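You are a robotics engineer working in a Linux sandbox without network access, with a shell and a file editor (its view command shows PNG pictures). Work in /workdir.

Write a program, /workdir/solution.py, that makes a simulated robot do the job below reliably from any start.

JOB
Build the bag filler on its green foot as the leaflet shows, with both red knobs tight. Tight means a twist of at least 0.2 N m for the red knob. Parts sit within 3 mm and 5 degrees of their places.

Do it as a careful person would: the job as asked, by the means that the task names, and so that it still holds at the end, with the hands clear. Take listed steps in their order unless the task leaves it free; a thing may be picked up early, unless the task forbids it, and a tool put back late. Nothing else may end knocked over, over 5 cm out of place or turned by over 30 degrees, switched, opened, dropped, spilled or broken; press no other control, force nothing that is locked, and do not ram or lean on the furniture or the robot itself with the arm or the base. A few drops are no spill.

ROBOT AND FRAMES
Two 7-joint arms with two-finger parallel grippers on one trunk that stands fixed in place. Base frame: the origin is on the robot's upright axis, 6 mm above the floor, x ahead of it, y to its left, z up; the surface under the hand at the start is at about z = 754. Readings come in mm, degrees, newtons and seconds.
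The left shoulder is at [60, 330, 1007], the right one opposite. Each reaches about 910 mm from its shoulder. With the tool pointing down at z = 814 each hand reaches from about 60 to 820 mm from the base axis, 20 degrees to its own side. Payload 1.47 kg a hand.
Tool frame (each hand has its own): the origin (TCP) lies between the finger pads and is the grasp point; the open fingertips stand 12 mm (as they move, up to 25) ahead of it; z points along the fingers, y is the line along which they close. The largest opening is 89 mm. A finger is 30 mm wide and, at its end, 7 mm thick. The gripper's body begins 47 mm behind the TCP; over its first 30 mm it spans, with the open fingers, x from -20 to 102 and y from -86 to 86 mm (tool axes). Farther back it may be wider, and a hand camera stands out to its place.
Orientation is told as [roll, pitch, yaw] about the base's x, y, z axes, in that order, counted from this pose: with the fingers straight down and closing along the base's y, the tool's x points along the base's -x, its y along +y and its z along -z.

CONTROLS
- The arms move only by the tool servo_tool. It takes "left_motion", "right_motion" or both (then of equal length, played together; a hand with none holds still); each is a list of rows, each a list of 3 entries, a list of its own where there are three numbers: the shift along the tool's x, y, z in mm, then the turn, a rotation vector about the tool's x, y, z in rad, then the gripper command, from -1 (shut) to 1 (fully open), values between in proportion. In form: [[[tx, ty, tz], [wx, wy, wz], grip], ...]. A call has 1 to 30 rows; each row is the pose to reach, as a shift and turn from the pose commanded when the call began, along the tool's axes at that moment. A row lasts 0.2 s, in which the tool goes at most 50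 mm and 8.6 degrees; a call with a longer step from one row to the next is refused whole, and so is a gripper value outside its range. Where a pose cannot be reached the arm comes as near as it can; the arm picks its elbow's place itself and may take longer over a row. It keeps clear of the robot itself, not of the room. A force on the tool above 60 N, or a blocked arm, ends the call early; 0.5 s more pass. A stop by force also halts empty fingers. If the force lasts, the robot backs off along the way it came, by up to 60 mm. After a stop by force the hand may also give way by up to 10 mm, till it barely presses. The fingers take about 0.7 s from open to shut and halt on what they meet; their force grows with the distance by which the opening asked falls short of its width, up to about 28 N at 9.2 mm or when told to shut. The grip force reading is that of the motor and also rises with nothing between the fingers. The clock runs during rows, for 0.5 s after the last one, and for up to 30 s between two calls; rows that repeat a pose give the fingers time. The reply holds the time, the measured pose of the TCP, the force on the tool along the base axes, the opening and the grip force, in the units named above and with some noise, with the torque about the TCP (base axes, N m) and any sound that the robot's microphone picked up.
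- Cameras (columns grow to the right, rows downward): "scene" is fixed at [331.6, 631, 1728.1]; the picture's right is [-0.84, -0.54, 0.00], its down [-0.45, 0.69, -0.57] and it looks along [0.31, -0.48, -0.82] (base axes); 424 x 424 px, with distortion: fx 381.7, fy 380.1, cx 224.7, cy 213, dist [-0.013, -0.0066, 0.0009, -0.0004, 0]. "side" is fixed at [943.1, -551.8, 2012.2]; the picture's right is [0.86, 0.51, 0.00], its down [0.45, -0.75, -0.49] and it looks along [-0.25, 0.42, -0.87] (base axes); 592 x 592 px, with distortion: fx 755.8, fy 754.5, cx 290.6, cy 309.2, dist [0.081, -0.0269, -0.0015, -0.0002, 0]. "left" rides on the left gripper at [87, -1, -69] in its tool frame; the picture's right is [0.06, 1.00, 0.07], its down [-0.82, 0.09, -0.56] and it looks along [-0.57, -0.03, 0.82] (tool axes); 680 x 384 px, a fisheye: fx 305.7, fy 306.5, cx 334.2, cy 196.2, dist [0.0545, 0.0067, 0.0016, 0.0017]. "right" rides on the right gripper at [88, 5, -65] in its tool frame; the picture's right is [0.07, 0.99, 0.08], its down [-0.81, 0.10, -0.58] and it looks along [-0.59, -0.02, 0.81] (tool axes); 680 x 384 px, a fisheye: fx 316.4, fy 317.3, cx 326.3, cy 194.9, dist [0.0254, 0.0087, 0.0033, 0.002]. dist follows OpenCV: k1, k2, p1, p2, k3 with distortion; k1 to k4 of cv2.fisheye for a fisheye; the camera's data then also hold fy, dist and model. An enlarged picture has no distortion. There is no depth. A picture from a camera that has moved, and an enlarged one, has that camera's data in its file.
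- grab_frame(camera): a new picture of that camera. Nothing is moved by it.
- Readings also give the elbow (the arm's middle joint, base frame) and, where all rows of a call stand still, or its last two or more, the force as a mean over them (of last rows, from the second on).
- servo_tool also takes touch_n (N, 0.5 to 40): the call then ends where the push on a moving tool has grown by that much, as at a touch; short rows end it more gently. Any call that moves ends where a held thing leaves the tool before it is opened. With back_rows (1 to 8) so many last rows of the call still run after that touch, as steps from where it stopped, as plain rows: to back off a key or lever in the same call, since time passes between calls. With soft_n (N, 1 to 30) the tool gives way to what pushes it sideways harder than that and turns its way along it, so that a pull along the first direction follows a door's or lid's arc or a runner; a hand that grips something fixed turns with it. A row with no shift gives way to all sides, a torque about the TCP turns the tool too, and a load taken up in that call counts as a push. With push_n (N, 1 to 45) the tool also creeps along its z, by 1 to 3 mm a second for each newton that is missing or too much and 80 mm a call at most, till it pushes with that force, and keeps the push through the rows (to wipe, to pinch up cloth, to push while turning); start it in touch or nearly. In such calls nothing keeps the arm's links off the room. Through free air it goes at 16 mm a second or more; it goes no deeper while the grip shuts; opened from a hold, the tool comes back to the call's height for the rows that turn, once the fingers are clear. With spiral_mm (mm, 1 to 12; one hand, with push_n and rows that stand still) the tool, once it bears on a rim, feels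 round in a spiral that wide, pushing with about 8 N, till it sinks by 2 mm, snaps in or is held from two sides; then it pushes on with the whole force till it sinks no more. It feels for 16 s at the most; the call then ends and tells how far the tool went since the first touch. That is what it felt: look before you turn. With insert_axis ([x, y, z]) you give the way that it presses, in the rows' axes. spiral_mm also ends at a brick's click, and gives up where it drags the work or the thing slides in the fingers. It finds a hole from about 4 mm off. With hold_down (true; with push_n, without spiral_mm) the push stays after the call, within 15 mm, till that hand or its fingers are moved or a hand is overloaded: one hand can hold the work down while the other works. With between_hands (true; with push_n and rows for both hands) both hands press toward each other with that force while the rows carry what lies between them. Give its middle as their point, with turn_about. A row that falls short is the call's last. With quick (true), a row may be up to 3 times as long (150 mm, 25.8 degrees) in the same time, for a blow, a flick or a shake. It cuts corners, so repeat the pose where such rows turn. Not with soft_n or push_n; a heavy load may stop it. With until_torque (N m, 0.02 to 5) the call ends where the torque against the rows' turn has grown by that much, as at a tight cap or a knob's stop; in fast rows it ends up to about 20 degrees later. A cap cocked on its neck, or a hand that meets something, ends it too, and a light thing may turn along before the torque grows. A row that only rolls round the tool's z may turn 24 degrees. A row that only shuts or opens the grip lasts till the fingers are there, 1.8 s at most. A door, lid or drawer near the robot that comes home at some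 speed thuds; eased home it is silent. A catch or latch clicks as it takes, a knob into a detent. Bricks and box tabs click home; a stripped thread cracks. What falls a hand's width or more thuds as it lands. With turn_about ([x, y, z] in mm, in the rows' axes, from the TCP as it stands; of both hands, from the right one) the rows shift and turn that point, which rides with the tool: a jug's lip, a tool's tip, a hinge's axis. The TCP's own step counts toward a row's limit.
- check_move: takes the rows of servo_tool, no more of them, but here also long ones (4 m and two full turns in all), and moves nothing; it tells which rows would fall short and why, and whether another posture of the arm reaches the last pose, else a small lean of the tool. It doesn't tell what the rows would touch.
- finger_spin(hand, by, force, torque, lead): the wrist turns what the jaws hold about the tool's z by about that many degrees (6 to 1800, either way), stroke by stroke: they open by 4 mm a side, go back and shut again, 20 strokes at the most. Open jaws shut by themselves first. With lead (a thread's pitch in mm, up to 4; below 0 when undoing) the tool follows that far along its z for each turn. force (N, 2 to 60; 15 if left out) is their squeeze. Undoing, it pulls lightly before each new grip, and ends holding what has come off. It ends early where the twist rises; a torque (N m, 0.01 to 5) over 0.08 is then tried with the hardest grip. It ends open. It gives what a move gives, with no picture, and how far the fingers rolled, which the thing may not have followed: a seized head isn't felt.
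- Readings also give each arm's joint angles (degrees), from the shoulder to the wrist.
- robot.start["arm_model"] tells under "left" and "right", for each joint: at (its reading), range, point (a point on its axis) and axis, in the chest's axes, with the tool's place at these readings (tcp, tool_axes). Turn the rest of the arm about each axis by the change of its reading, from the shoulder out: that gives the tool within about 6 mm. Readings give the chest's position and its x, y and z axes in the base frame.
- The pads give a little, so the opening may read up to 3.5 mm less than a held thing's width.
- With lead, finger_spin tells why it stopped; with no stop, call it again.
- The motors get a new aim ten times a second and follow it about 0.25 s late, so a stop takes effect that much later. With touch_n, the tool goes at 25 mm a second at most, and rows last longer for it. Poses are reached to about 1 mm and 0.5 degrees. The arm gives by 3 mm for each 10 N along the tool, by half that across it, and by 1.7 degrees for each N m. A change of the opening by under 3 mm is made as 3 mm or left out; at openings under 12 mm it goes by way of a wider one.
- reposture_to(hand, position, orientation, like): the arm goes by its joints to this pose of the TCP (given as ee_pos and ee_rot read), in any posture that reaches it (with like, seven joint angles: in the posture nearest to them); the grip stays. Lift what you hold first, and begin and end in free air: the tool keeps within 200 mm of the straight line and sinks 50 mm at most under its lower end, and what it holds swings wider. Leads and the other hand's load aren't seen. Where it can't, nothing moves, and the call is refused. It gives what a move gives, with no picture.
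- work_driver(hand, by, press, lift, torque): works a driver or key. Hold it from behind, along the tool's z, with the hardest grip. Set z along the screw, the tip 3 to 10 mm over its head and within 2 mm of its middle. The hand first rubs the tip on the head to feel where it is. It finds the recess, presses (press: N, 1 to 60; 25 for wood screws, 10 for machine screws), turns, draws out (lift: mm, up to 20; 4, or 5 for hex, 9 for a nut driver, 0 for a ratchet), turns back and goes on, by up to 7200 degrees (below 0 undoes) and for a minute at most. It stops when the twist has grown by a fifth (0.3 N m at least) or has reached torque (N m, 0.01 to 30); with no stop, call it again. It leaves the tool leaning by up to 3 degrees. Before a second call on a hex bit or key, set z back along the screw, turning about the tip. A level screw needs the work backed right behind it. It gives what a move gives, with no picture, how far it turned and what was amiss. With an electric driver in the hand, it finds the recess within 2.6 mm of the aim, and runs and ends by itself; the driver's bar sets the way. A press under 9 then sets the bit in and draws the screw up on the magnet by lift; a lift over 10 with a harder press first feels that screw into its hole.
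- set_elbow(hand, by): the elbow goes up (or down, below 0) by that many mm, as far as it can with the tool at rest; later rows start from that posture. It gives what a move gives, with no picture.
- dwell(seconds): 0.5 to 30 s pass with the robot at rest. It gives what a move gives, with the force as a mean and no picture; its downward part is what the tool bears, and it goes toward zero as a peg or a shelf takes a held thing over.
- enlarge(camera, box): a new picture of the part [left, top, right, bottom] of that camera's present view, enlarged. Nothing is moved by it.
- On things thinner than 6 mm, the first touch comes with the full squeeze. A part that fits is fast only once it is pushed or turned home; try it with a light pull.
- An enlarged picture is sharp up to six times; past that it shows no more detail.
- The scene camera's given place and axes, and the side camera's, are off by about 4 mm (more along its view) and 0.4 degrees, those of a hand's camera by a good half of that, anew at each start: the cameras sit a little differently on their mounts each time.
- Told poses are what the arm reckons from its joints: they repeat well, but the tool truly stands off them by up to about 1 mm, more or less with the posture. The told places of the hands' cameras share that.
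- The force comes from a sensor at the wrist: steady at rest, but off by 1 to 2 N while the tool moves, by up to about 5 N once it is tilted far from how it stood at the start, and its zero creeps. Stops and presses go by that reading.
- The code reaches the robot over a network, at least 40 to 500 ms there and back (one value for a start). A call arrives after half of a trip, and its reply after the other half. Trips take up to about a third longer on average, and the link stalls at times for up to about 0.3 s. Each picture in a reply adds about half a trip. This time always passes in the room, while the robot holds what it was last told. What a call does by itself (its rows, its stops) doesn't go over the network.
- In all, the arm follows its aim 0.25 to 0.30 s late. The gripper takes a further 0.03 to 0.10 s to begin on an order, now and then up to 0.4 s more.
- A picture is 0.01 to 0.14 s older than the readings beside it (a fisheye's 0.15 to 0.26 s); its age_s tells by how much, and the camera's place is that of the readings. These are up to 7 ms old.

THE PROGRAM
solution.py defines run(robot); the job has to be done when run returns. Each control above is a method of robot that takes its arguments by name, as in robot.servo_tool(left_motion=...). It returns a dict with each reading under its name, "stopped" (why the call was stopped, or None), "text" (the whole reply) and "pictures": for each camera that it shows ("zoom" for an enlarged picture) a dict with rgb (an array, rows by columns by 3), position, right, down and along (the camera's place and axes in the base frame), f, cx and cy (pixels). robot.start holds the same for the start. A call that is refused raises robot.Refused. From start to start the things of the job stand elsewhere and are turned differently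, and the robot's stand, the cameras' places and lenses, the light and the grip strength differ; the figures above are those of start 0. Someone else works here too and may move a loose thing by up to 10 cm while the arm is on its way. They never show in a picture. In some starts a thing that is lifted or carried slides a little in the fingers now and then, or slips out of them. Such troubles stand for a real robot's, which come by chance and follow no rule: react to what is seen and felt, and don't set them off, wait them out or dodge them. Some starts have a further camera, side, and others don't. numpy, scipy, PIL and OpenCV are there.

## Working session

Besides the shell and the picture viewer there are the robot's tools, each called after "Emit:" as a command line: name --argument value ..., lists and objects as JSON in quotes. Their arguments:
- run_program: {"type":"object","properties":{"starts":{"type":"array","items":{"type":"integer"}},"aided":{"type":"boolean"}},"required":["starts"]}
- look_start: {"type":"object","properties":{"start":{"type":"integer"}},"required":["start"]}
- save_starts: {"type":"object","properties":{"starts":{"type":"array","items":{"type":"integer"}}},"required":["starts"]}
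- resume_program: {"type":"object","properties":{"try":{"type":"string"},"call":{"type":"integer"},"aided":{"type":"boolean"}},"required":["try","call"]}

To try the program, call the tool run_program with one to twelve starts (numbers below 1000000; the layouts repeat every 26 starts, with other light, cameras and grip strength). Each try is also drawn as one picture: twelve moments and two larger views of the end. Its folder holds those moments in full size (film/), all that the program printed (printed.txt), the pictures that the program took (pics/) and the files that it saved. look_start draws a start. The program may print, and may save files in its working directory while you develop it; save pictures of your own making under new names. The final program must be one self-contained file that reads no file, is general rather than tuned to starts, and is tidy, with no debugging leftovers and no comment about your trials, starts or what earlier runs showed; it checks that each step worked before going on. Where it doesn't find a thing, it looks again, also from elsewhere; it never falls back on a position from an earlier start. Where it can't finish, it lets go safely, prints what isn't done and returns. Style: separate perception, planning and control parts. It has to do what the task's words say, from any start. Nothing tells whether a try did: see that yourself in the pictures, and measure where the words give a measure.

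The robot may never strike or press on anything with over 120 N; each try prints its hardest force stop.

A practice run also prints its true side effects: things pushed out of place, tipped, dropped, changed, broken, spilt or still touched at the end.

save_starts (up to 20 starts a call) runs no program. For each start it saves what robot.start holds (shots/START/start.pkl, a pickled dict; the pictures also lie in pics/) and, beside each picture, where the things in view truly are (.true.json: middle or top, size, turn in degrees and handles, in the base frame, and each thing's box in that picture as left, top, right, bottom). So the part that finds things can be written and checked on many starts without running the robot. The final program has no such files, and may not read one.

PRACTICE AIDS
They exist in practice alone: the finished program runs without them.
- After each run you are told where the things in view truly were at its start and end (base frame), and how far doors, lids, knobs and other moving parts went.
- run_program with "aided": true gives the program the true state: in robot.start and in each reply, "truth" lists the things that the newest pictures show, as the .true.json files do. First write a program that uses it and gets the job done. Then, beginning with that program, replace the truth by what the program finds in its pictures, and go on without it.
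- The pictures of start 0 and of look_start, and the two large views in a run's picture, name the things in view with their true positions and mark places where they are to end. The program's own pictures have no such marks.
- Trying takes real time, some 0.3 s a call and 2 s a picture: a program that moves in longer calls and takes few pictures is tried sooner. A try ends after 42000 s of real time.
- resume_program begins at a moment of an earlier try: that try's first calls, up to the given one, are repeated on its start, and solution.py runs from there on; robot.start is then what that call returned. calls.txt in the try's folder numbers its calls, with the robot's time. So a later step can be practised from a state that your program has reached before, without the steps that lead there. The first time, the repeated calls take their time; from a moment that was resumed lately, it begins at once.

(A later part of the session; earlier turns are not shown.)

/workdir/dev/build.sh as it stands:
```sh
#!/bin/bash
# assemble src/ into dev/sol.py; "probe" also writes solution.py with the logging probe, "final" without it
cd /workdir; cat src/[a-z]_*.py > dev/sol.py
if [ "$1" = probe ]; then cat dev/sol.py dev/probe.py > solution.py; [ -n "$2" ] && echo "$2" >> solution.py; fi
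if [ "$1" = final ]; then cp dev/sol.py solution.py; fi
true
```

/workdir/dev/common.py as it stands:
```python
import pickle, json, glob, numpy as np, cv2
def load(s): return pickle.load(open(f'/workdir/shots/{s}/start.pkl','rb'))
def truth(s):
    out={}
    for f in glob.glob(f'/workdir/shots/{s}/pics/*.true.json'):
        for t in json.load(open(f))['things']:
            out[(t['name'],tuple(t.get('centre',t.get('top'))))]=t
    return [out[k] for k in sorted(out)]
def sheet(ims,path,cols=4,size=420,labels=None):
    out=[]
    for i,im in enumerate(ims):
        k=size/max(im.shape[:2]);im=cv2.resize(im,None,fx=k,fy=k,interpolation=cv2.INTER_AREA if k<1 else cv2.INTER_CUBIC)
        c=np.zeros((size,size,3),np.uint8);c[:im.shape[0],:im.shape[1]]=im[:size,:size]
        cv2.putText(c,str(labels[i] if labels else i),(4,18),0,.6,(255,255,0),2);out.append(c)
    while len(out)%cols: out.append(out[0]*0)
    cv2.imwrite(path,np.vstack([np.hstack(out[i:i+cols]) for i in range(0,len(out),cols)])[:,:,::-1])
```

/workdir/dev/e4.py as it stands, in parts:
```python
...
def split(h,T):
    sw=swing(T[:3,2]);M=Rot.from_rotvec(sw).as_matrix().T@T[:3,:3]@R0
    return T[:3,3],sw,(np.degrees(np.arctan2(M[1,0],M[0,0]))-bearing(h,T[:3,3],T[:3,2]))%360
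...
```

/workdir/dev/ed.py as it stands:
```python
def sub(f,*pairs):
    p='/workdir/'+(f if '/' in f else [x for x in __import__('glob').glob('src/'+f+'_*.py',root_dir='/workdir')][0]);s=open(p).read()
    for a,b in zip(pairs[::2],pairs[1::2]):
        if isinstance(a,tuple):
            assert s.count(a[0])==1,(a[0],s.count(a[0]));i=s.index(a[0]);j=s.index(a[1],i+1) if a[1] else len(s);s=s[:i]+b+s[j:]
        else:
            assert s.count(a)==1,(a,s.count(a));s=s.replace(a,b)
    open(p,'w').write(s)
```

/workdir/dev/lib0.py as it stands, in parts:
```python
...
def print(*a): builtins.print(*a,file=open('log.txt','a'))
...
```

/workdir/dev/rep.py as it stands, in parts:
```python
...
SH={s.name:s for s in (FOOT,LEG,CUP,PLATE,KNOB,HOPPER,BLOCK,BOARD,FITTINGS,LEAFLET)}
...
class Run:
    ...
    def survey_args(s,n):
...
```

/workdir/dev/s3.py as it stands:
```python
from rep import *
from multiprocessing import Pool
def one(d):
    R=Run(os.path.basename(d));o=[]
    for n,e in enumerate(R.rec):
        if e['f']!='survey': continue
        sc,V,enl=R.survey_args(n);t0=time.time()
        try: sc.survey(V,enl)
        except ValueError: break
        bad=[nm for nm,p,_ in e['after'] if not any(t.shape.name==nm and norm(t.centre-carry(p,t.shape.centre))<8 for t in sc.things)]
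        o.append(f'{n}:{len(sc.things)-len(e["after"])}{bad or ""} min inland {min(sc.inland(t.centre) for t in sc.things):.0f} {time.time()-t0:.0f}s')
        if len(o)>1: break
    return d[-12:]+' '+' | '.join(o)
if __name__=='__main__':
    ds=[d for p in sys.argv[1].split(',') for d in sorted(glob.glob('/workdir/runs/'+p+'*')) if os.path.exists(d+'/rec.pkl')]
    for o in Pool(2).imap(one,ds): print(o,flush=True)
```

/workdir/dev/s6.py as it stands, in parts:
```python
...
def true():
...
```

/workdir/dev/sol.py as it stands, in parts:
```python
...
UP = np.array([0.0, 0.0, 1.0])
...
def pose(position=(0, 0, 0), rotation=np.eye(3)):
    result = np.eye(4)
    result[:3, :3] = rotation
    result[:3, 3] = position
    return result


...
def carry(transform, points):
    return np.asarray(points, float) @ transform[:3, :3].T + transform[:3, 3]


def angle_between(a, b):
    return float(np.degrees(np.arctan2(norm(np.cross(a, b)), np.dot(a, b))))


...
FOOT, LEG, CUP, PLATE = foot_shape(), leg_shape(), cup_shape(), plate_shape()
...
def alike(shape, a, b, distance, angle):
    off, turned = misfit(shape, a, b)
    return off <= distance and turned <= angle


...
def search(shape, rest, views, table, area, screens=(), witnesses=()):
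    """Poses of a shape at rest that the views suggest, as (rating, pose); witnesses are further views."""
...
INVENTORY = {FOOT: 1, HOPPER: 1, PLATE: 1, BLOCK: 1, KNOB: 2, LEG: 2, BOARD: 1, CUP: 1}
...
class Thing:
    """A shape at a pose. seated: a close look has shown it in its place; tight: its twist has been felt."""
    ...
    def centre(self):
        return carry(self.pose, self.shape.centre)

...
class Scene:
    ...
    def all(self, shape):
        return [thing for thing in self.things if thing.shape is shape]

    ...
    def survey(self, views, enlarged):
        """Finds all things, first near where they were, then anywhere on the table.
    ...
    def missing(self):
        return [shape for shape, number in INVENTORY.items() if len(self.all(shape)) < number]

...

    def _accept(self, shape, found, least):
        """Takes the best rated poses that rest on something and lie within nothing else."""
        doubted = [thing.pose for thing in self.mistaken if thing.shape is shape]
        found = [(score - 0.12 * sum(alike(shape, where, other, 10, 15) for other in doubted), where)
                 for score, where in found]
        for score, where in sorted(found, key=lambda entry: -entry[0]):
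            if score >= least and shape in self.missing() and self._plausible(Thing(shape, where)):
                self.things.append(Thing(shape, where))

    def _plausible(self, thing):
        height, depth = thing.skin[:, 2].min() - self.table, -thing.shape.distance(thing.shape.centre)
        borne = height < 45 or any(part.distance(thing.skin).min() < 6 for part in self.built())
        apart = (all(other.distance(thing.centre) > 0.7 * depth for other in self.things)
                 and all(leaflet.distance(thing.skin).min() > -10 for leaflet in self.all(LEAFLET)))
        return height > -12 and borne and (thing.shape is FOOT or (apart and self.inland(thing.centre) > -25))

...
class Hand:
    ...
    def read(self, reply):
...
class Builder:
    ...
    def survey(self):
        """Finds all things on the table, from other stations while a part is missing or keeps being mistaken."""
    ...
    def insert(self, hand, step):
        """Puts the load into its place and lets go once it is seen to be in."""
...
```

```bash
cd /workdir && cat src/c_vision.py
```

```text
# =============================================================================================
# Perception: pictures, edge fits and searches
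# =============================================================================================

EDGE_DIRECTIONS = 12
HALO = np.array([turn("z", angle)[:3, 0] for angle in range(0, 360, 15)])


def camera_pose(picture):
    axes = np.stack([picture["right"], picture["down"], picture["along"]], 1)
    return pose(picture["position"], Rotation.from_matrix(axes).as_matrix())


def white_of(rgb):
    """The colour that the white table has in a wide picture of it."""
    pixels = rgb[::4, ::4].reshape(-1, 3).astype(float)
    least = pixels.min(1)
    white = np.median(pixels[(least >= np.percentile(least, 45)) & (least <= np.percentile(least, 75))], 0)
    return white / white.mean()


class Camera:
    """A picture's lens at some pose, riding on a tool. gripper are the solids there that block its view."""

    def __init__(self, picture, camera, tool, gripper):
        self.picture, self.camera, self.tool, self.gripper = picture, camera, tool, gripper
        self.size = np.array(picture["rgb"].shape[1::-1])
        self.focal = np.array([picture["f"], picture.get("fy", picture["f"])])
        self.middle = np.array([picture["cx"], picture["cy"]]) - 0.5
        self.fisheye = picture.get("model") == "fisheye"

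    @property
    def eye(self):
        return self.camera[:3, 3]

    def moved(self, motion):
        """The same with the camera moved on the tool, by a motion in the tool's frame."""
        result = copy.copy(self)
        result.camera = self.tool @ motion @ inv(self.tool) @ self.camera
        return result

    def project(self, points):
        local = (np.asarray(points) - self.eye) @ self.camera[:3, :3]
        if not self.fisheye:
            return local[..., :2] / np.maximum(local[..., 2:], 1.0) * self.focal + self.middle
        angle = np.arctan2(norm(local[..., :2], axis=-1, keepdims=True), local[..., 2:])
        bent = angle * np.polyval([*self.picture["dist"][::-1], 1], np.minimum(angle, 1.4) ** 2)
        return unit(local[..., :2]) * bent * self.focal + self.middle

    def jacobian(self, points):
        """Pixels per mm: for each point, 3 directions in the room by 2 in the picture."""
        return (self.project(points[:, None] + 0.1 * np.eye(3)) - self.project(points)[:, None]) / 0.1

    def inside(self, pixels, border=3):
        return ((pixels >= border) & (pixels < self.size - 1 - border)).all(-1)

    def shows(self, points, screens=()):
        visible = self.inside(self.project(points))
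        for solids, where in [(self.gripper, self.tool), *screens]:
            back = inv(where)
            local, eye = carry(back, points), carry(back, self.eye)
            for solid in solids:
                visible &= ~solid.blocks(local, eye)
        return visible


class View(Camera):
    """A picture with its camera, for finding colours and edges. white is the picture's colour cast."""

    def __init__(self, picture, tool, gripper, white):
        super().__init__(picture, camera_pose(picture), tool, gripper)
        self.white = white

    def smoothed(self):
        return cv2.GaussianBlur(self.picture["rgb"].astype(np.float32), (0, 0), 0.6 if self.fisheye else 1.0)

    def hsv(self):
        return cv2.cvtColor((self.smoothed() / self.white).astype(np.float32), cv2.COLOR_RGB2HSV)

    def slopes(self):
        return [cv2.Sobel(self.smoothed(), -1, *order) / 8 for order in ((1, 0), (0, 1))]

    def faintest(self):
        """The least slope that stands out of the picture's grain."""
        rgb, steepness = self.smoothed(), np.hypot(*[norm(slope, axis=-1) for slope in self.slopes])
        return max(0.7, 1.6 * float(np.median(steepness[rgb.max(-1) >= min(60, rgb.mean())])))

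    def coloured(self, colour, pixels):
        hue, saturation, light = np.moveaxis(self.lookup(self.hsv, pixels), -1, 0)
        return (((hue - colour[0]) % 360 <= colour[1] - colour[0])
                & (saturation >= colour[2]) & (saturation <= colour[3]) & (light > 25))

    def tints(self, points):
        """Hue and saturation at some points, as the angles and sizes of complex numbers."""
        hue, saturation, _ = self.lookup(self.hsv, self.project(points)).T
        return saturation * np.exp(1j * np.radians(hue))

    def lookup(self, image, pixels):
        at = np.clip(np.rint(pixels).astype(int), 0, self.size - 1)
        return image[at[..., 1], at[..., 0]]

    def probe(self, pixels, normals, reach):
        """Offsets and slopes of the edges that cross each normal within reach."""
        steps = np.arange(-reach - 1, reach + 2)
        tangents = normals[:, ::-1] * (-1, 1)
        spots = pixels[:, None] + steps[:, None] * normals[:, None]
        slopes = np.zeros((2, *spots.shape[:2], 3))
        for aside in (-1, 0, 1):
            at = (spots + aside * (1.0 if self.fisheye else 2.0) * tangents[:, None]).astype(np.float32)
            slopes += [cv2.remap(slope, at, None, cv2.INTER_LINEAR) / 3 for slope in self.slopes]
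        across, along = [norm(np.einsum("dnsc,nd->nsc", slopes, way), axis=-1) for way in (normals, tangents)]
        before, here, after = across[:, :-2], across[:, 1:-1], across[:, 2:]
        peak = (here > before) & (here >= after) & (here > self.faintest) & (along[:, 1:-1] < 0.55 * here)
        offsets = steps[1:-1] + peak * (after - before) / np.maximum(2 * (2 * here - before - after), 1e-6)
        return offsets, peak * here

    def edge_distances(self):
        """For each direction of an edge's normal, each pixel's distance to the next such edge."""
        dx, dy = self.slopes
        edges = cv2.Canny(*[(16 * slope).astype(np.int16) for slope in self.slopes],
                          14 * self.faintest, 28 * self.faintest, L2gradient=True) > 0
        angle = np.degrees(np.arctan2(2 * (dx * dy).sum(-1), (dx * dx - dy * dy).sum(-1))) / 2
        kinds = [edges & (abs(wrapped(angle - 180 * k / EDGE_DIRECTIONS, 180)) < 19) for k in range(EDGE_DIRECTIONS)]
        return np.stack([cv2.distanceTransform(np.uint8(~kind), cv2.DIST_L2, 3) for kind in kinds])


class Trace:
    """The edges of some bodies (shape, pose) as they should appear in a view."""

    def __init__(self, view, bodies, screens=(), clipped=True):
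        outlines = [(shape.outline(carry(inv(where), view.eye)), where) for shape, where in bodies]
        points = np.vstack([carry(where, edges[:, :3]) for edges, where in outlines])
        tangents = np.vstack([edges[:, 3:] @ where[:3, :3].T for edges, where in outlines])
        self.whole = len(points)
        if clipped:
            mutual = [(shape.solids, where) for shape, where in bodies] if len(bodies) > 1 else []
            visible = view.shows(points, [*screens, *mutual])
            points, tangents = points[visible], tangents[visible]
        self.view, self.points, self.pixels = view, points, view.project(points)
        self.jacobian = view.jacobian(points)
        self.normals = unit(np.einsum("ni,nij->nj", tangents, self.jacobian))[:, ::-1] * (-1, 1)
        self.gradient = np.einsum("nij,nj->ni", self.jacobian, self.normals)
        self.scale = norm(self.gradient, axis=1)

    def rates(self, frame):
        """How far the samples move across their edges for shifts along a frame's axes and turns about them."""
        lever = np.cross(self.points - frame[:3, 3], self.gradient)
        return np.hstack([self.gradient @ frame[:3, :3], lever @ frame[:3, :3]])

    def matches(self):
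        """For each sample, how closely (0 to 1) an edge of the picture runs along it.

        From afar the camera's aim is less sure, so there the trace may shift a little as a whole.
        """
        if not len(self.points):
            return np.zeros(0)
        width = np.maximum(0.35 * self.scale, 0.9)[:, None]
        play = max(0.0, norm(self.points.mean(0) - self.view.eye) - 330) / 80 * self.scale.mean()
        shifts = np.array(list(itertools.product(np.r_[0, spaced(-play, play, width.mean())], repeat=2)))
        offsets, slopes = self.view.probe(self.pixels, self.normals, int(2.5 * width.max() + play) + 1)
        offsets = offsets - (shifts @ self.normals.T)[..., None]
        clear = slopes > self.view.faintest * (0.8 + 0.22 * width)
        return max((clear * np.exp(-0.5 * (offsets / width) ** 4)).max(2), key=np.sum)


def adjust(bodies, views, pivot, freedom, spread, screens=(), sway=(1e-3, 1e-3), cameras=None):
    """The motions of the bodies, and of each camera on its tool, that lay their edges on those in the views.

    freedom tells how far the bodies are expected to be off, along (mm) and about (degrees) the axes
    of the pose pivot, and sway the same of a camera. cameras numbers each view's camera, if there
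    are several. Edges are first sought about spread mm away, then ever closer.
    """
    cameras = cameras or [0] * len(views)
    motions = [np.eye(4)] * (max(cameras) + 2)
    leeway = np.array([freedom] + [np.repeat(sway, 3)] * (max(cameras) + 1)) * np.repeat([1, np.pi / 180], 3)
    stiffness, state = np.diag(1 / leeway.ravel() ** 2), np.zeros(leeway.size)
    for width in [*np.geomspace(spread, 0.25, 2 + int(3 * np.log(spread / 0.25))), 0.2]:
        probes, moved = [], [(shape, motions[0] @ where) for shape, where in bodies]
        for view, camera in zip(views, cameras):
            trace = Trace(view.moved(motions[camera + 1]), moved, screens)
            if len(trace.points) > 5:
                sigma = np.clip(width * trace.scale, 0.8, 30)[:, None]
                rows = np.zeros((len(sigma), *leeway.shape))
                rows[:, 0], rows[:, camera + 1] = trace.rates(pivot @ pose(state[:3])), -trace.rates(view.tool)
                edges = view.probe(trace.pixels, trace.normals, int(2.5 * sigma.max()) + 1)
                probes.append((rows.reshape(len(sigma), -1), sigma, *edges))
        step = np.zeros(leeway.size)
        for _ in range(4):
            matrix, vector = stiffness.copy(), -stiffness @ state
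            for rows, sigma, offsets, slopes in probes:
                weights = slopes / (slopes + 8) * np.exp(-0.5 * ((offsets - (rows @ step)[:, None]) / sigma) ** 2)
                total = weights.sum(1) + 1e-9
                trust = total / (total + 0.1) / (4 * sigma[:, 0] ** 2)
                matrix += rows.T @ (rows * trust[:, None])
                vector += rows.T @ (trust * (weights * offsets).sum(1) / total)
            step = np.linalg.solve(matrix, vector)
        state += step
        motions = [pose(part[:3], rotation_of(part[3:])) for part in state.reshape(-1, 6)]
        motions[0] = pivot @ motions[0] @ inv(pivot)
    return motions


def fit(shape, where, views, spread=3.0, freedom=(6, 6, 6, 5, 5, 10), screens=()):
    """The pose near a given one at which a shape agrees best with the views."""
    return adjust([(shape, where)], views, pose(carry(where, shape.centre)), freedom, spread, screens)[0] @ where


def colour_support(shape, where, view, screens):
    """How well (0 to 1) a shape shows its colour in a view and stands out by it from what is round it."""
    spots = carry(where, shape.patches)
    spots = spots[view.shows(spots, screens)]
    share = (view.coloured(shape.colour, view.project(spots)).sum() + 1) / (len(spots) + 1)
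    if len(spots) and shape.colour is not PALE:
        centre = carry(where, shape.centre)
        halo = carry(pose(centre) @ aligning(UP, centre - view.eye), 1.3 * shape.radius * HALO)
        share = min(share, 1 - (abs(view.tints(halo) - np.median(view.tints(spots))) < 0.12).mean())
    return min(1.0, 0.2 + 1.6 * share)


def support(shape, where, views, screens=()):
    """How well the views bear out a pose (0 to 1), and how many outlines' worth they show of it."""
    score = shown = 0.0
    for view in views:
        trace = Trace(view, [(shape, where)], screens)
        if len(trace.points) > 5:
            score += trace.matches().sum() / trace.whole * colour_support(shape, where, view, screens)
            shown += len(trace.points) / trace.whole
    return score / max(shown, 1e-6), shown


def mouth_slant(where, eye):
    """How squarely (-1 to 1) the open end of the cup at a pose faces an eye."""
    return unit(carry(inv(where), eye) - UP * CUP_HEIGHT)[2]


def end_evidence(shape, where, views, screens=()):
    """How clearly a leg's stud, or the cup's inner rim, shows where a pose has it; below 0 if it is missed."""
    total = 0.0
    for view in views:
        trace = Trace(view, [(shape, where)], screens)
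        local = carry(inv(where), trace.points)
        if shape is LEG:
            total += 0.3 * (trace.matches()[local[:, 2] > LEG_BODY + 0.5] - 0.25).sum()
        else:
            facing = max(0.0, mouth_slant(where, view.eye) - 0.25)
            total += facing * (trace.matches()[norm(local[:, :2], axis=1) < 25] - 0.4).sum()
    return total


def mount_error(view):
    """How a hand camera sits off its told place, from a view of its open fingers; None if unclear."""
    trace = Trace(view, [(FINGERS, view.tool)])
    aside = 0.7 * trace.scale[:, None] * trace.normals
    offsets = np.array(patches(spaced(-7, 7, 0.5), spaced(-7, 7, 0.5), spaced(-12, 12, 1))) @ view.camera[:3, :3].T
    pixels, light = view.project(trace.points + offsets[:, None]), np.log(view.hsv[..., 2] + 20)
    contrast = np.minimum(view.lookup(light, pixels + aside) - view.lookup(light, pixels - aside), 0.6).mean(1)
    seen = pose(offsets[contrast.argmax()]) @ view.tool
    seen = adjust([(FINGERS, seen)], [view], view.camera, (2, 2, 4, 0.01, 0.01, 0.2), 0.6)[0] @ seen
    if Trace(view, [(FINGERS, seen)]).matches().mean() < 0.75:
        return None
    return inv(seen) @ view.tool


def guesses(shape, rest, view, table, area, count):
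    """The likeliest poses of a shape at rest within an area (x0, y0, x1, y1), from one view."""
    step = float(np.clip(shape.radius / (20 if rest[0] == 0 else 16), 2.5, 6))
    period = shape.period if rest[0] in (0, 180) else 360
    yaws = spaced(0, period, min(15, np.degrees(2 * step / shape.radius)))[:-1] if period else [0]
    if shape is LEG and rest[0] == 0:
        yaws = yaws[::2]
    borders = [spaced(area[i], area[i + 2], 24 * step) for i in (0, 1)]
    halves = [(border[1] - border[0]) / 2 for border in borders]
    grid = np.array(list(itertools.product(*[np.arange(-half, half, step) for half in halves])))
    distances, found = view.edge_distances, []
    for x, y in itertools.product(*[border[:-1] + half for border, half in zip(borders, halves)]):
        centres = view.project(np.c_[grid + (x, y), np.full(len(grid), table + rest[1])])
        shifts = grid[view.inside(centres)]
        if not view.coloured(shape.colour, centres[view.inside(centres)]).any():
            continue
        for yaw in yaws:
            where = shape.resting(x, y, table, rest, yaw)
            spots = carry(where, shape.patches)
            pixels = view.project(spots)[:, None] + shifts @ view.jacobian(spots)[:, :2]
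            likely = shifts[view.coloured(shape.colour, pixels).mean(0) >= 0.4]
            trace = len(likely) and Trace(view, [(shape, where)], clipped=False)
            if not trace or not trace.whole:
                continue
            some = np.linspace(0, len(trace.points) - 1, 64).astype(int)
            pixels = trace.pixels[some, None] + likely @ trace.jacobian[some, :2]
            at = np.clip(np.rint(pixels).astype(int), 0, view.size - 1)
            angles = np.arctan2(trace.normals[some, 1], trace.normals[some, 0])
            kinds = np.rint(angles / np.pi * EDGE_DIRECTIONS).astype(int)[:, None]
            reach = 1.3 + 1.1 * step * trace.scale[some, None]
            along, across = [np.maximum(1 - distances[k % EDGE_DIRECTIONS, at[..., 1], at[..., 0]] / reach, 0).mean(0)
                             for k in (kinds, kinds + EDGE_DIRECTIONS // 2)]
            scores = along - 0.4 * across
            found.append((scores.max(), shift(*likely[scores.argmax()], 0) @ where))
    chosen = []
    for score, where in sorted(found, key=lambda entry: -entry[0]):
        if score < 0.15 or len(chosen) == count:
            break
        if not any(alike(shape, where, other, 4 * step, 25) for other in chosen):
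            chosen.append(where)
    return chosen


def misfit(shape, a, b):
    """Distance and angle between two poses of a shape, leaving out turns that don't show."""
    relative = inv(a) @ b
    tilt = angle_between(UP, relative[:3, 2])
    spin = heading((aligning(relative[:3, 2], UP) @ relative)[:3, 0])
    spin = wrapped(spin, shape.period) if shape.period else 0.0
    return float(norm(carry(relative, shape.centre) - shape.centre)), float(np.hypot(tilt, spin))


def levelled(shape, where):
    """The pose set exactly upright about the shape's centre."""
    return turned_about(carry(where, shape.centre), aligning(where[:3, 2], UP)) @ where


def alike(shape, a, b, distance, angle):
    off, turned = misfit(shape, a, b)
    return off <= distance and turned <= angle


def rating(shape, where, views, screens=()):
    """The support of a pose, lessened where little of the shape shows.

    A lying leg or cup rates lower if its outline runs on past its ends, as seams and the table's edge do.
    """
    score, shown = support(shape, where, views, screens)
    if shape in (LEG, CUP) and abs(where[2, 2]) < 0.5:
        onward = [support(shape, where @ shift(0, 0, way * shape.radius), views, screens)[0] for way in (-2, 2)]
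        score -= np.clip(np.mean(onward) - 0.15, 0, score)
    return score * min(1.0, 0.5 + shown)


def search(shape, rest, views, table, area, screens=(), witnesses=()):
    """Poses of a shape at rest that the views suggest, as (rating, pose); witnesses are further views."""
    found, everything = [], [*views, *witnesses]
    for view in views:
        for where in guesses(shape, rest, view, table, area, 4):
            where = fit(shape, where, [view], 3.0, screens=screens)
            if support(shape, where, [view], screens)[0] >= 0.4:
                where = fit(shape, where, everything, 4.0, screens=screens)
                found.append((rating(shape, where, everything, screens), where))
    return found


def front_edge(views, spot):
    """The table's edge before a spot on it, as a pose whose x points inward: the longest step in brightness."""
    best = (0.0, pose(spot) @ shift(-200, 0, 0))
    depths, lengths = np.arange(-550.0, -180, 3), np.arange(-500.0, 501, 20)
    grid = np.array(patches(depths, lengths, (0,))).reshape(len(depths), -1, 3)
    for yaw in range(-40, 41):
        points = carry(pose(spot) @ turn("z", yaw), grid)
        steps = []
        for view in views:
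            light = np.log(view.lookup(view.hsv[..., 2], view.project(points)) + 20)
            shown = view.shows(points.reshape(-1, 3)).reshape(light.shape)
            near, far = light[5:-3] - light[3:-5], light[8:] - light[:-8]
            step = np.minimum(abs(near), abs(far)) * (near * far > 0)
            steps.append(((np.minimum(step, 0.1) - 0.03) * (shown[8:] & shown[:-8])).sum(1))
        total = np.sum(steps, 0)
        if total.max() > best[0]:
            best = (total.max(), pose(spot) @ turn("z", yaw) @ shift(depths[4 + total.argmax()], 0, 0))
    return best[1]
```

```bash
cd /workdir/dev && cat data.py | head -40; cat > /tmp/q.py <<'E'
import sys; sys.path.insert(0,'/workdir/dev')
from rep import *
R=Run('042')
for e in R.rec:
    if e['f']=='survey':
        for nm,p,_ in e['after']: print(nm,carry(p,SH[nm].centre).round(),round(angle_between(UP,p[:3,2])))
import json
for s in range(26):
    T={}
    for f in glob.glob(f'/workdir/shots/{s}/pics/*.true.json')+glob.glob(f'/workdir/shots/{s}/*.true.json'):
        d=json.load(open(f)); d=d if isinstance(d,list) else d.get('things',d)
        for t in d: T[(t['name'],tuple(np.round(t.get('centre',t.get('top',[0,0,0])))))]=t
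    cup=[np.array(k[1]) for k in T if k[0]=='white bag cup']
    kit=[np.array(k[1]) for k in T if k[0] in('green filler foot','leg block','hopper board')]
    if cup: print(s,cup[0],sorted(round(norm((cup[0]-k)[:2])) for k in kit),[(k[0],round(min(norm((np.array(k[1])-q)[:2]) for q in kit))) for k in T if 'tub' in k[0] or 'carton' in k[0]])
E
python3 /tmp/q.py
```

```text
import os; os.environ['OMP_NUM_THREADS']=os.environ['OPENBLAS_NUM_THREADS']='1'
from common import *
exec("from %s import *"%os.environ.get("SOL","sol"))
import time,sys
cv2.setNumThreads(1)
np.set_printoptions(suppress=True,precision=2,linewidth=170)
RUNS=sorted(glob.glob('/workdir/runs/007_*')+glob.glob('/workdir/runs/008_*'))
NAMES={'green filler foot':(FOOT,18.5),'square leg':(LEG,70.75),'white bag cup':(CUP,49.5),'green bridge plate':(PLATE,5),'orange hopper':(HOPPER,48.5),'red knob':(KNOB,10.5),'leg block':(BLOCK,10),'hopper board':(BOARD,23)}
def loadrun(r):
    P=pickle.load(open(r+'/pics.pkl','rb'));tr={}
    for p in P:
        for t in p['truth'] or []:
            if not any(k[0]==t['name'] and norm(np.array(k[1])-t['centre'])<8 for k in tr): tr[t['name'],tuple(t['centre'])]=t
    W={p['cam']:white_of(p['rgb']) for p in P if p.get('tag')=='survey'}
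    return P,list(tr.values()),W
def mkview(p,W,mount=None,screen=True):
    C=camera_pose(p)
    if mount is not None: C=C@mount[p['cam']]
    return View(p,C,W[p['cam']],[(gripper_boxes(p.get('w',0)),p['tool'])] if screen and 'tool' in p else [])
def overlay(view,bodies,screens=(),im=None):
    im=view.picture['rgb'].copy() if im is None else im
    for b in bodies:
        t=Trace(view,[b],screens)
        for u,m in zip(t.pixels,t.matches()): cv2.circle(im,tuple(int(x) for x in np.round(u*8)),4 if view.fisheye else 11,(0,255,255) if m>.5 else (255,0,255),-1,cv2.LINE_AA,3)
    return im
foot [ 639. -124.  769.] 0
leaflet [745. 124. 815.] 62
hopper [ 620. -354.  828.] 4
plate [ 497. -357.  782.] 1
leg block [604.  58. 766.] 0
knob [562.  24. 789.] 7
knob [576.  83. 789.] 3
leg [609.  15. 834.] 0
leg [642.  77. 833.] 0
hopper board [ 563. -389.  764.] 0
cup [713. 580. 782.] 90
board's fittings [ 563. -389.  760.] 0
0 [ 709. -329.  811.] [94, 327, 568] []
1 [ 733. -330.  823.] [89, 385, 541] []
2 [ 566. -458.  816.] [69, 342, 518] [('carton flap', 189)]
3 [ 750. -352.  808.] [312, 565] []
4 [ 828. -273.  818.] [103, 338, 541] []
5 [ 669. -434.  808.] [87, 298, 507] [('carton flap', 250)]
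6 [798. -76. 810.] [322, 529] []
7 [ 715. -458.  810.] [134, 370, 544] []
8 [ 781. -336.  782.] [448, 645] []
9 [ 625. -248.  809.] [72, 335, 507] []
10 [ 752. -326.  784.] [184, 361, 569] []
11 [ 734. -440.  817.] [326, 532] []
12 [ 627. -446.  819.] [96, 347] []
13 [ 664. -298.  810.] [126, 321, 546] []
14 [ 627. -354.  827.] [107, 304, 528] []
15 [ 776. -245.  822.] [318, 523] []
16 [ 657. -449.  813.] [71, 328, 501] []
17 [ 701. -367.  821.] [375, 523] []
18 [ 640. -326.  811.] [75, 328, 535] []
19 [ 701. -333.  814.] [75, 339, 546] []
20 [ 836. -147.  819.] [327, 539] []
21 [ 768. -400.  821.] [317, 500] []
22 [ 879. -228.  817.] [346] []
23 [ 674. -462.  813.] [72, 325, 533] []
24 [ 879. -176.  811.] [135, 360, 536] []
25 [ 668. -483.  826.] [56, 331, 500] []
```

```bash
cd /workdir/dev && python3 - <<'E'
from ed import sub
sub('d',('''    def _accept(self, shape, found, least):''','''    def _plausible'''),
'''    def _accept(self, shape, found, least):
        """Takes the best rated poses that rest on something and lie within nothing else."""
        found = [(score - self._misgiving(Thing(shape, where)), where) for score, where in found]
        for score, where in sorted(found, key=lambda entry: -entry[0]):
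            if score >= least and shape in self.missing() and self._plausible(Thing(shape, where)):
                self.things.append(Thing(shape, where))

    def _misgiving(self, thing):
        """How much lower a find rates for lying far from the rest of the kit, or where one was mistaken before."""
        kit = [other.centre for other in self.things if other.shape in INVENTORY] or [thing.centre]
        doubts = [1 + alike(thing.shape, thing.pose, other.pose, 10, 15) for other in self.mistaken
                  if other.shape is thing.shape and norm(other.centre - thing.centre) < thing.shape.radius]
        return max(0, norm(kit - thing.centre, axis=1).min() - 250) / 3000 + 0.06 * sum(doubts)

''')
E
./build.sh; cat > /tmp/q.py <<'E'
import sys; sys.path.insert(0,'/workdir/dev')
from rep import *
R=Run('042')
sc,V,enl=R.survey_args(0);sc.survey(V,enl)
for t in sc.things: print(t.shape.name,t.centre.round(),round(angle_between(UP,t.pose[:3,2])))
E
python3 /tmp/q.py; python3 s3.py 025,026
```

```text
foot [ 639. -124.  769.] 0
leaflet [745. 124. 815.] 62
hopper [ 620. -354.  828.] 4
plate [ 497. -357.  782.] 1
leg block [604.  58. 766.] 0
knob [562.  24. 789.] 7
knob [576.  83. 789.] 3
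leg [609.  15. 834.] 0
leg [642.  77. 833.] 0
hopper board [ 563. -389.  764.] 0
cup [ 568. -462.  809.] 179
board's fittings [ 563. -389.  760.] 0
025_start110 0:0 min inland 231 28s | 9:0['leg'] min inland 61 71s
025_start150 0:0 min inland 257 142s | 4:0 min inland 257 11s
025_start152 0:0 min inland 262 31s | 9:0 min inland 200 7s
025_start155 0:0 min inland 245 28s | 4:0 min inland 237 7s
026_start110 0:0 min inland 231 27s
026_start150 0:0 min inland 257 26s | 76:0 min inland 147 11s
026_start155 0:0 min inland 245 29s
026_start156 0:0 min inland 241 29s
026_start157 0:0 min inland 228 28s | 4:0 min inland 230 7s
026_start159 0:0 min inland 275 33s | 26:0 min inland 129 8s
```

```bash
cd /workdir/dev && cat > /tmp/q.py <<'E'
import sys; sys.path.insert(0,'/workdir/dev')
from rep import *
R=Run('025_start110')
sc,V,enl=R.survey_args(9);sc.survey(V,enl)
print([(t.centre.round(),round(angle_between(UP,t.pose[:3,2]))) for t in sc.all(LEG)])
print([carry(p,LEG.centre).round() for nm,p,_ in R.rec[9]['after'] if nm=='leg'])
print([t['centre'] for v in V for t in R.meta[v.id]['truth'] if t['name']=='square leg'])
E
python3 /tmp/q.py & SOL=final_v5 python3 /tmp/q.py; wait
```

```text
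[(array([648., 389., 828.]), 1), (array([473., 112., 763.]), 90)]
[array([648., 389., 828.]), array([979., 487., 823.])]
[[472.0, 112.0, 762.0], [648.0, 388.0, 830.0], [472.0, 112.0, 762.0], [648.0, 388.0, 830.0], [472.0, 112.0, 762.0], [648.0, 388.0, 830.0], [472.0, 112.0, 762.0], [648.0, 388.0, 830.0]]
[(array([648., 389., 828.]), 1), (array([473., 112., 763.]), 90)]
[array([648., 389., 828.]), array([979., 487., 823.])]
[[472.0, 112.0, 762.0], [648.0, 388.0, 830.0], [472.0, 112.0, 762.0], [648.0, 388.0, 830.0], [472.0, 112.0, 762.0], [648.0, 388.0, 830.0], [472.0, 112.0, 762.0], [648.0, 388.0, 830.0]]
```

```bash
cd /workdir/runs/041_start5224/pics && ls | sed -n '1,400p' | grep png | awk -F_ '$1>=425 && $1<=460' | tr '\n' ' '
```

```text
428_zoom.png 432_zoom.png 434_zoom.png 436_zoom.png 439_zoom.png 445_zoom.png 455_left.png 456_right.png 459_left.png 460_right.png 
```

```bash
cd /workdir && cat > solution.py <<'E'
def run(robot):
    s=robot.start
    print({k:v for k,v in s.items() if k.startswith('left_') or k in('stopped','sound','t')})
    print(s['text'][-400:])
    for i in range(3):
        r=robot.grab_frame(camera='scene')
        print(r.get('t'),[(t['centre'],t.get('tilt')) for t in r.get('truth') or [] if 'hopper' in t['name'] and 'board' not in t['name']])
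E
```

```text
(no output)
```

Emit:
resume_program --try "041_start5224" --call 396 --aided true

```text
start 5224: the program ran to its end; ended at 1165 s after 3 calls; force stops 0; side effects: fl hopper on the floor; picture: runs/043_start5224/film.png
truly, at the start (base frame, mm): green filler foot middle [661.0, 110.0, 780.0], turned 36.0 degrees; square leg middle [636.0, 327.0, 838.0], turned -172.0 degrees; square leg middle [644.0, 258.0, 838.0], turned 100.0 degrees; white bag cup middle [879.0, -176.0, 811.0], turned 118.0 degrees; green bridge plate middle [668.0, -164.0, 780.0], turned -40.0 degrees; orange hopper middle [838.0, -26.0, 794.0], turned 96.0 degrees; red knob middle [575.0, 328.0, 792.0], turned -71.0 degrees; red knob middle [585.0, 278.0, 792.0], turned -97.0 degrees; leg block middle [615.0, 290.0, 772.0], turned -84.0 degrees; bag filler leaflet middle [727.0, 532.0, 894.0], turned -74.0 degrees; hopper board middle [745.0, -164.0, 785.0], turned -95.0 degrees
truly, at the end (base frame, mm): green filler foot middle [579.0, 67.0, 780.0], turned 30.0 degrees; square leg middle [648.0, 107.0, 844.0], turned 119.0 degrees; square leg middle [509.0, 27.0, 844.0], turned 118.0 degrees; white bag cup middle [578.0, 66.0, 823.0], turned -108.0 degrees; green bridge plate middle [579.0, 67.0, 904.0], turned 30.0 degrees; orange hopper middle [451.0, -296.0, 51.0], turned -150.0 degrees; red knob middle [648.0, 107.0, 919.0], turned 130.0 degrees; red knob middle [509.0, 27.0, 919.0], turned 23.0 degrees; leg block middle [615.0, 290.0, 772.0], turned -84.0 degrees; white counting dish middle [588.0, -532.0, 778.0], turned -61.0 degrees; bag filler leaflet middle [727.0, 532.0, 894.0], turned -74.0 degrees
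truly, parts that move: carton flap turns from 0 (shut) to 80 (open) degrees: -0.1 at the start, -0.1 to -0.1 on the way, -0.1 at the end
{'stopped': 'stopped in row 10 (left hand): the held thing left the tool; the commanded pose is now the measured one', 't': 1163.2, 'left_ee_pos': [449.0, 280.0, 1085.5], 'left_ee_rot': [1.9, -33.5, -88.7], 'left_contact_force': [-0.4, 0.1, 0.5], 'left_wrist_torque': [0.04, -0.06, 0.05], 'left_gripper_width': 0.0, 'left_gripper_force': 22.6, 'left_joint angles': [-130.3, 30.9, 131.6, 122.6, 10.9, 73.5, 93.8], 'left_elbow': [12.0, 446.9, 1276.1]}
per_force: 0.0
right_joint angles: [-37.5, -30.1, 3.9, 124.6, 2.1, 85.7, -2.2]
right_elbow: [-19.1, -265.0, 1287.2]
left joints allow a turn about the tool's z of: [330.0, -90.0]
chest position: [0.2, 0.2, 1007.0]
chest axes: [[1.0, 0.0, 0.0], [0.0, 1.0, -0.0001], [0.0, 0.0001, 1.0]]
heard: thud
stopped in row 10 (left hand): the held thing left the tool; the commanded pose is now the measured one
None [([356.0, 2.0, 811.0], 179)]
None [([278.0, 37.0, 285.0], 45)]
None [([430.0, -257.0, 70.0], 158)]
```

```bash
cd /workdir && dev/build.sh final && cat > dev/slips.py <<'E'
import glob,re,collections
C=collections.defaultdict(lambda:[0,[]])
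for f in sorted(glob.glob('/workdir/runs/*/log.txt')):
    cur=None
    if int(f.split('/')[-2][:3])<14: continue
    for l in open(f):
        m=re.search(r'> pick (\w+) (\w+) cost \S+ lean (\d+) at \[(.*?)\] open (\d+)',l)
        if m: cur=(m[2],int(m[3]),'rim' if m[2]=='hopper' and int(m[5])<35 else '');C[cur][0]+=1
        if 'DROP' in l and cur: C[cur][0]-=1;cur=None
        if 'TROUBLE' in l and ('slipped' in l or 'unclear how' in l or 'sliding' in l) and cur: C[cur][1].append(f.split('/')[-2].replace('start','')+('' if 'slipped' in l else '?'));cur=None
for k in sorted(C): print(k,C[k][0],*C[k][1])
E
python3 dev/slips.py; grep -H slipped runs/0{3,4}*/printed.txt | sed 's/runs\///;s/\/printed.txt:Trouble: the//;s/ slipped.*//' | tr '\n' ';'
```

```text
('cup', 0, '') 27 040_5216
('cup', 15, '') 4
('cup', 30, '') 7 015_110
('cup', 45, '') 3
('cup', 58, '') 24
('cup', 90, '') 4
('cup', 110, '') 1
('cup', 135, '') 1
('hopper', 0, 'rim') 22 026_159
('hopper', 20, 'rim') 2 026_150
('hopper', 35, 'rim') 17
('hopper', 50, 'rim') 1
('hopper', 58, 'rim') 4 040_5216
('hopper', 70, '') 1
('hopper', 90, '') 3
('hopper', 102, '') 0
('hopper', 110, '') 1
('hopper', 128, '') 1
('knob', 0, '') 103
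('knob', 15, '') 1
('knob', 30, '') 1
('knob', 45, '') 4
('knob', 60, '') 4
('knob', 75, '') 4
('knob', 120, '') 6
('leg', 0, '') 83
('leg', 15, '') 12 016_115 020_115
('leg', 45, '') 11 016_116
('leg', 58, '') 18 022_150 022_150 025_155 025_155
('leg', 90, '') 10 016_116 025_110 025_110 025_155
('leg', 115, '') 1
('leg', 135, '') 2
('plate', 0, '') 82 015_110 015_110 015_110 015_113 016_116
('plate', 15, '') 1
('plate', 30, '') 2
('plate', 45, '') 2
033_start5215 plate;033_start5215 hopper;033_start5216 plate;033_start5217 hopper;035_start5223 leg;040_start5216 cup;040_start5216 hopper;041_start5224 hopper;041_start5225 hopper;041_start5227 plate;
```

```bash
cd /workdir && dev/build.sh final && cp solution.py dev/final_v6.py && md5sum solution.py && python3 -c "import ast;ast.parse(open('solution.py').read())" && awk 'length>120' solution.py | wc -l
```

```text
937c77498f1bbfa0b44211652d29de45  solution.py
0
```

Emit:
run_program --starts '[5228,5229,5230,5231,5232,5233]'

```text
start 5228: the program ran to its end; ended at 1084 s after 419 calls; force stops 0; side effects: none; picture: runs/044_start5228/film.png
truly, at the start (base frame, mm): green filler foot middle [638.0, -124.0, 777.0], turned -30.0 degrees; square leg middle [642.0, 77.0, 835.0], turned 149.0 degrees; square leg middle [609.0, 16.0, 835.0], turned 61.0 degrees; white bag cup middle [566.0, -458.0, 816.0], turned 107.0 degrees; green bridge plate middle [497.0, -357.0, 781.0], turned 80.0 degrees; orange hopper middle [619.0, -354.0, 818.0], turned 159.0 degrees; red knob middle [576.0, 84.0, 789.0], turned -154.0 degrees; red knob middle [562.0, 25.0, 789.0], turned -71.0 degrees; leg block middle [604.0, 59.0, 768.0], turned -119.0 degrees; hopper board middle [563.0, -389.0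, 781.0], turned -105.0 degrees
truly, at the end (base frame, mm): green filler foot middle [473.0, -92.0, 777.0], turned -7.0 degrees; square leg middle [553.0, -102.0, 841.0], turned 82.0 degrees; square leg middle [394.0, -83.0, 841.0], turned 81.0 degrees; white bag cup middle [474.0, -92.0, 820.0], turned 159.0 degrees; green bridge plate middle [474.0, -93.0, 900.0], turned -7.0 degrees; orange hopper middle [474.0, -93.0, 919.0], turned -158.0 degrees; red knob middle [553.0, -102.0, 916.0], turned -50.0 degrees; red knob middle [394.0, -83.0, 916.0], turned 92.0 degrees; white counting dish middle [282.0, -653.0, 774.0], turned -93.0 degrees; hopper board middle [562.0, -390.0, 781.0], turned -105.0 degrees; kitchen scale tare button middle [372.0, -792.0, 778.0], slid to -0.0 (shut 0.0, open 2.0)
truly, parts that move: carton flap turns from 0 (shut) to 80 (open) degrees: -0.1 at the start, -0.1 to -0.1 on the way, -0.1 at the end; kitchen scale tare button slides from 0 (shut) to 2 (open) mm: -0 at the start, -0 to -0 on the way, -0 at the end
The bag filler is built and both knobs are tight.

start 5229: the program ran to its end; ended at 3590 s after 1155 calls; force stops 0; side effects: none; picture: runs/044_start5229/film.png
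truly, at the start (base frame, mm): green filler foot middle [698.0, -44.0, 769.0], turned 124.0 degrees; square leg middle [617.0, 237.0, 827.0], turned 117.0 degrees; square leg middle [645.0, 173.0, 827.0], turned -68.0 degrees; white bag cup middle [750.0, -352.0, 808.0], turned -158.0 degrees; green bridge plate middle [670.0, -287.0, 773.0], turned 76.0 degrees; orange hopper middle [774.0, -258.0, 810.0], turned -6.0 degrees; red knob middle [586.0, 212.0, 781.0], turned 118.0 degrees; red knob middle [588.0, 160.0, 781.0], turned -178.0 degrees; leg block middle [608.0, 195.0, 760.0], turned -66.0 degrees; hopper board middle [725.0, -301.0, 773.0], turned -96.0 degrees
truly, at the end (base frame, mm): green filler foot middle [698.0, -44.0, 769.0], turned 124.0 degrees; square leg middle [617.0, 237.0, 827.0], turned 117.0 degrees; square leg middle [645.0, 173.0, 827.0], turned -68.0 degrees; white bag cup middle [750.0, -352.0, 808.0], turned -158.0 degrees; green bridge plate middle [670.0, -287.0, 773.0], turned 76.0 degrees; orange hopper middle [774.0, -258.0, 810.0], turned -6.0 degrees; red knob middle [586.0, 212.0, 781.0], turned 118.0 degrees; red knob middle [588.0, 160.0, 781.0], turned -178.0 degrees; amber tab packet middle [521.0, 706.0, 760.0], turned 104.0 degrees
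Trouble: the foot is not where it was seen
Trouble: the foot is not where it was seen
Trouble: the foot is not where it was seen
Trouble: the foot is not where it was seen
Trouble: the foot is not where it was seen
Trouble: the foot is not where it was seen
Trouble: the foot is not where it was seen
Trouble: the foot is not where it was seen
Trouble: the foot is not where it was seen
Not done: first leg, second leg, cup, bridge plate, first knob, second knob, hopper

start 5230: the program ran to its end; ended at 1088 s after 370 calls; force stops 0; side effects: none; picture: runs/044_start5230/film.png
truly, at the start (base frame, mm): green filler foot middle [713.0, 45.0, 779.0], turned -66.0 degrees; square leg middle [597.0, 251.0, 837.0], turned -67.0 degrees; square leg middle [620.0, 185.0, 837.0], turned 110.0 degrees; white bag cup middle [828.0, -273.0, 818.0], turned -27.0 degrees; green bridge plate middle [662.0, -305.0, 783.0], turned -68.0 degrees; orange hopper middle [750.0, -192.0, 820.0], turned -147.0 degrees; red knob middle [562.0, 220.0, 791.0], turned -56.0 degrees; red knob middle [580.0, 175.0, 791.0], turned -51.0 degrees; leg block middle [585.0, 210.0, 770.0], turned -70.0 degrees; hopper board middle [727.0, -253.0, 783.0], turned -67.0 degrees
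truly, at the end (base frame, mm): green filler foot middle [550.0, -22.0, 779.0], turned 20.0 degrees; square leg middle [475.0, -49.0, 843.0], turned -72.0 degrees; square leg middle [625.0, 5.0, 843.0], turned 109.0 degrees; white bag cup middle [550.0, -22.0, 822.0], turned 98.0 degrees; green bridge plate middle [550.0, -22.0, 902.0], turned 20.0 degrees; orange hopper middle [550.0, -22.0, 921.0], turned -128.0 degrees; red knob middle [625.0, 5.0, 918.0], turned 169.0 degrees; red knob middle [475.0, -49.0, 918.0], turned 23.0 degrees; white counting dish middle [555.0, -626.0, 776.0], turned -66.0 degrees; amber tab packet middle [483.0, 750.0, 770.0], turned 104.0 degrees
truly, parts that move: carton flap turns from 0 (shut) to 80 (open) degrees: -0.1 at the start, -0.1 to -0.1 on the way, -0.1 at the end; kitchen scale tare button slides from 0 (shut) to 2 (open) mm: -0 at the start, -0 to -0 on the way, -0 at the end; left goods cupboard door turns from 0 (shut) to 100 (open) degrees: 0 at the start, 0 to 0 on the way, 0 at the end
Trouble: the knob slipped out of the fingers
The bag filler is built and both knobs are tight.

start 5231: the program ran to its end; ended at 1060 s after 377 calls; force stops 0; side effects: none; picture: runs/044_start5231/film.png
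truly, at the start (base frame, mm): green filler foot middle [558.0, -157.0, 769.0], turned -6.0 degrees; square leg middle [534.0, 96.0, 827.0], turned -58.0 degrees; square leg middle [569.0, 35.0, 827.0], turned -57.0 degrees; white bag cup middle [669.0, -434.0, 808.0], turned 2.0 degrees; green bridge plate middle [549.0, -365.0, 771.0], turned 150.0 degrees; orange hopper middle [651.0, -314.0, 810.0], turned 74.0 degrees; red knob middle [486.0, 59.0, 781.0], turned -85.0 degrees; red knob middle [530.0, -11.0, 781.0], turned 27.0 degrees; leg block middle [530.0, 54.0, 760.0], turned -61.0 degrees; hopper board middle [613.0, -368.0, 773.0], turned -82.0 degrees
truly, at the end (base frame, mm): green filler foot middle [558.0, -158.0, 769.0], turned -6.0 degrees; square leg middle [479.0, -149.0, 833.0], turned -98.0 degrees; square leg middle [638.0, -166.0, 833.0], turned -98.0 degrees; white bag cup middle [559.0, -158.0, 812.0], turned 55.0 degrees; green bridge plate middle [559.0, -158.0, 892.0], turned 174.0 degrees; orange hopper middle [558.0, -159.0, 911.0], turned 90.0 degrees; red knob middle [479.0, -149.0, 908.0], turned 95.0 degrees; red knob middle [638.0, -166.0, 908.0], turned -159.0 degrees; white counting dish middle [338.0, -706.0, 766.0], turned -149.0 degrees; amber tab packet middle [533.0, 610.0, 760.0], turned 117.0 degrees; kitchen scale tare button middle [515.0, -669.0, 770.0], slid to -0.0 (shut 0.0, open 2.0); clear tab packet middle [557.0, 645.0, 783.0], turned -72.0 degrees; clear five-packet tub middle [580.0, 634.0, 765.0], turned -63.0 degrees; clear tab packet middle [582.0, 635.0, 760.0], turned -63.0 degrees
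truly, parts that move: carton flap turns from 0 (shut) to 80 (open) degrees: -0.1 at the start, -0.1 to -0.1 on the way, -0.1 at the end; kitchen scale tare button slides from 0 (shut) to 2 (open) mm: -0 at the start, -0 to -0 on the way, -0 at the end
The bag filler is built and both knobs are tight.

start 5232: the program ran to its end; ended at 1285 s after 509 calls; force stops 0; side effects: none; picture: runs/044_start5232/film.png
truly, at the start (base frame, mm): green filler foot middle [703.0, 232.0, 771.0], turned 6.0 degrees; square leg middle [654.0, 458.0, 830.0], turned 85.0 degrees; square leg middle [648.0, 388.0, 830.0], turned -94.0 degrees; white bag cup middle [798.0, -76.0, 810.0], turned -157.0 degrees; green bridge plate middle [713.0, -28.0, 776.0], turned 105.0 degrees; orange hopper middle [825.0, 25.0, 812.0], turned 136.0 degrees; red knob middle [590.0, 466.0, 783.0], turned 11.0 degrees; red knob middle [589.0, 406.0, 783.0], turned -36.0 degrees; leg block middle [627.0, 425.0, 763.0], turned -96.0 degrees; hopper board middle [790.0, -30.0, 776.0], turned -80.0 degrees
truly, at the end (base frame, mm): green filler foot middle [630.0, 226.0, 771.0], turned 7.0 degrees; square leg middle [710.0, 235.0, 836.0], turned 97.0 degrees; square leg middle [551.0, 216.0, 836.0], turned -85.0 degrees; white bag cup middle [631.0, 225.0, 814.0], turned -105.0 degrees; green bridge plate middle [631.0, 226.0, 895.0], turned 6.0 degrees; orange hopper middle [630.0, 226.0, 913.0], turned 19.0 degrees; red knob middle [710.0, 235.0, 910.0], turned 92.0 degrees; red knob middle [551.0, 216.0, 910.0], turned -160.0 degrees; white counting dish middle [602.0, -394.0, 769.0], turned -59.0 degrees; leg block middle [626.0, 425.0, 763.0], turned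 -96.0 degrees
truly, parts that move: carton flap turns from 0 (shut) to 80 (open) degrees: -0.1 at the start, -0.1 to -0.1 on the way, -0.1 at the end; kitchen scale tare button slides from 0 (shut) to 2 (open) mm: -0 at the start, -0 to -0 on the way, -0 at the end; right goods cupboard door turns from 0 (shut) to 100 (open) degrees: 0 at the start, 0 to 0 on the way, 0 at the end
Trouble: the cup is not where it was seen
Trouble: the hopper slipped out of the fingers
Trouble: the hopper slipped out of the fingers
Trouble: the hopper does not go in
The bag filler is built and both knobs are tight.

start 5233: the program ran to its end; ended at 1141 s after 419 calls; force stops 0; side effects: none; picture: runs/044_start5233/film.png
truly, at the start (base frame, mm): green filler foot middle [641.0, -95.0, 779.0], turned 25.0 degrees; square leg middle [581.0, 99.0, 837.0], turned 95.0 degrees; square leg middle [584.0, 29.0, 837.0], turned 177.0 degrees; white bag cup middle [715.0, -458.0, 810.0], turned 64.0 degrees; green bridge plate middle [550.0, -374.0, 781.0], turned -67.0 degrees; orange hopper middle [649.0, -363.0, 820.0], turned 27.0 degrees; red knob middle [538.0, 79.0, 791.0], turned 91.0 degrees; red knob middle [546.0, 7.0, 791.0], turned 113.0 degrees; leg block middle [557.0, 63.0, 771.0], turned -87.0 degrees; hopper board middle [594.0, -400.0, 784.0], turned -103.0 degrees
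truly, at the end (base frame, mm): green filler foot middle [453.0, -142.0, 779.0], turned 14.0 degrees; square leg middle [375.0, -161.0, 843.0], turned 102.0 degrees; square leg middle [530.0, -123.0, 843.0], turned -168.0 degrees; white bag cup middle [453.0, -142.0, 822.0], turned 123.0 degrees; green bridge plate middle [453.0, -142.0, 903.0], turned 14.0 degrees; orange hopper middle [453.0, -142.0, 921.0], turned 61.0 degrees; red knob middle [530.0, -123.0, 918.0], turned -86.0 degrees; red knob middle [375.0, -161.0, 918.0], turned -54.0 degrees; white counting dish middle [334.0, -712.0, 777.0], turned -99.0 degrees; amber tab packet middle [588.0, 621.0, 770.0], turned 89.0 degrees; hopper board middle [594.0, -400.0, 784.0], turned -103.0 degrees; clear tab packet middle [626.0, 640.0, 793.0], turned -100.0 degrees; kitchen scale tare button middle [494.0, -779.0, 780.0], slid to -0.0 (shut 0.0, open 2.0)
truly, parts that move: carton flap turns from 0 (shut) to 80 (open) degrees: -0.1 at the start, -0.1 to -0.1 on the way, -0.1 at the end; kitchen scale tare button slides from 0 (shut) to 2 (open) mm: -0 at the start, -0 to -0 on the way, -0 at the end
The bag filler is built and both knobs are tight.
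```

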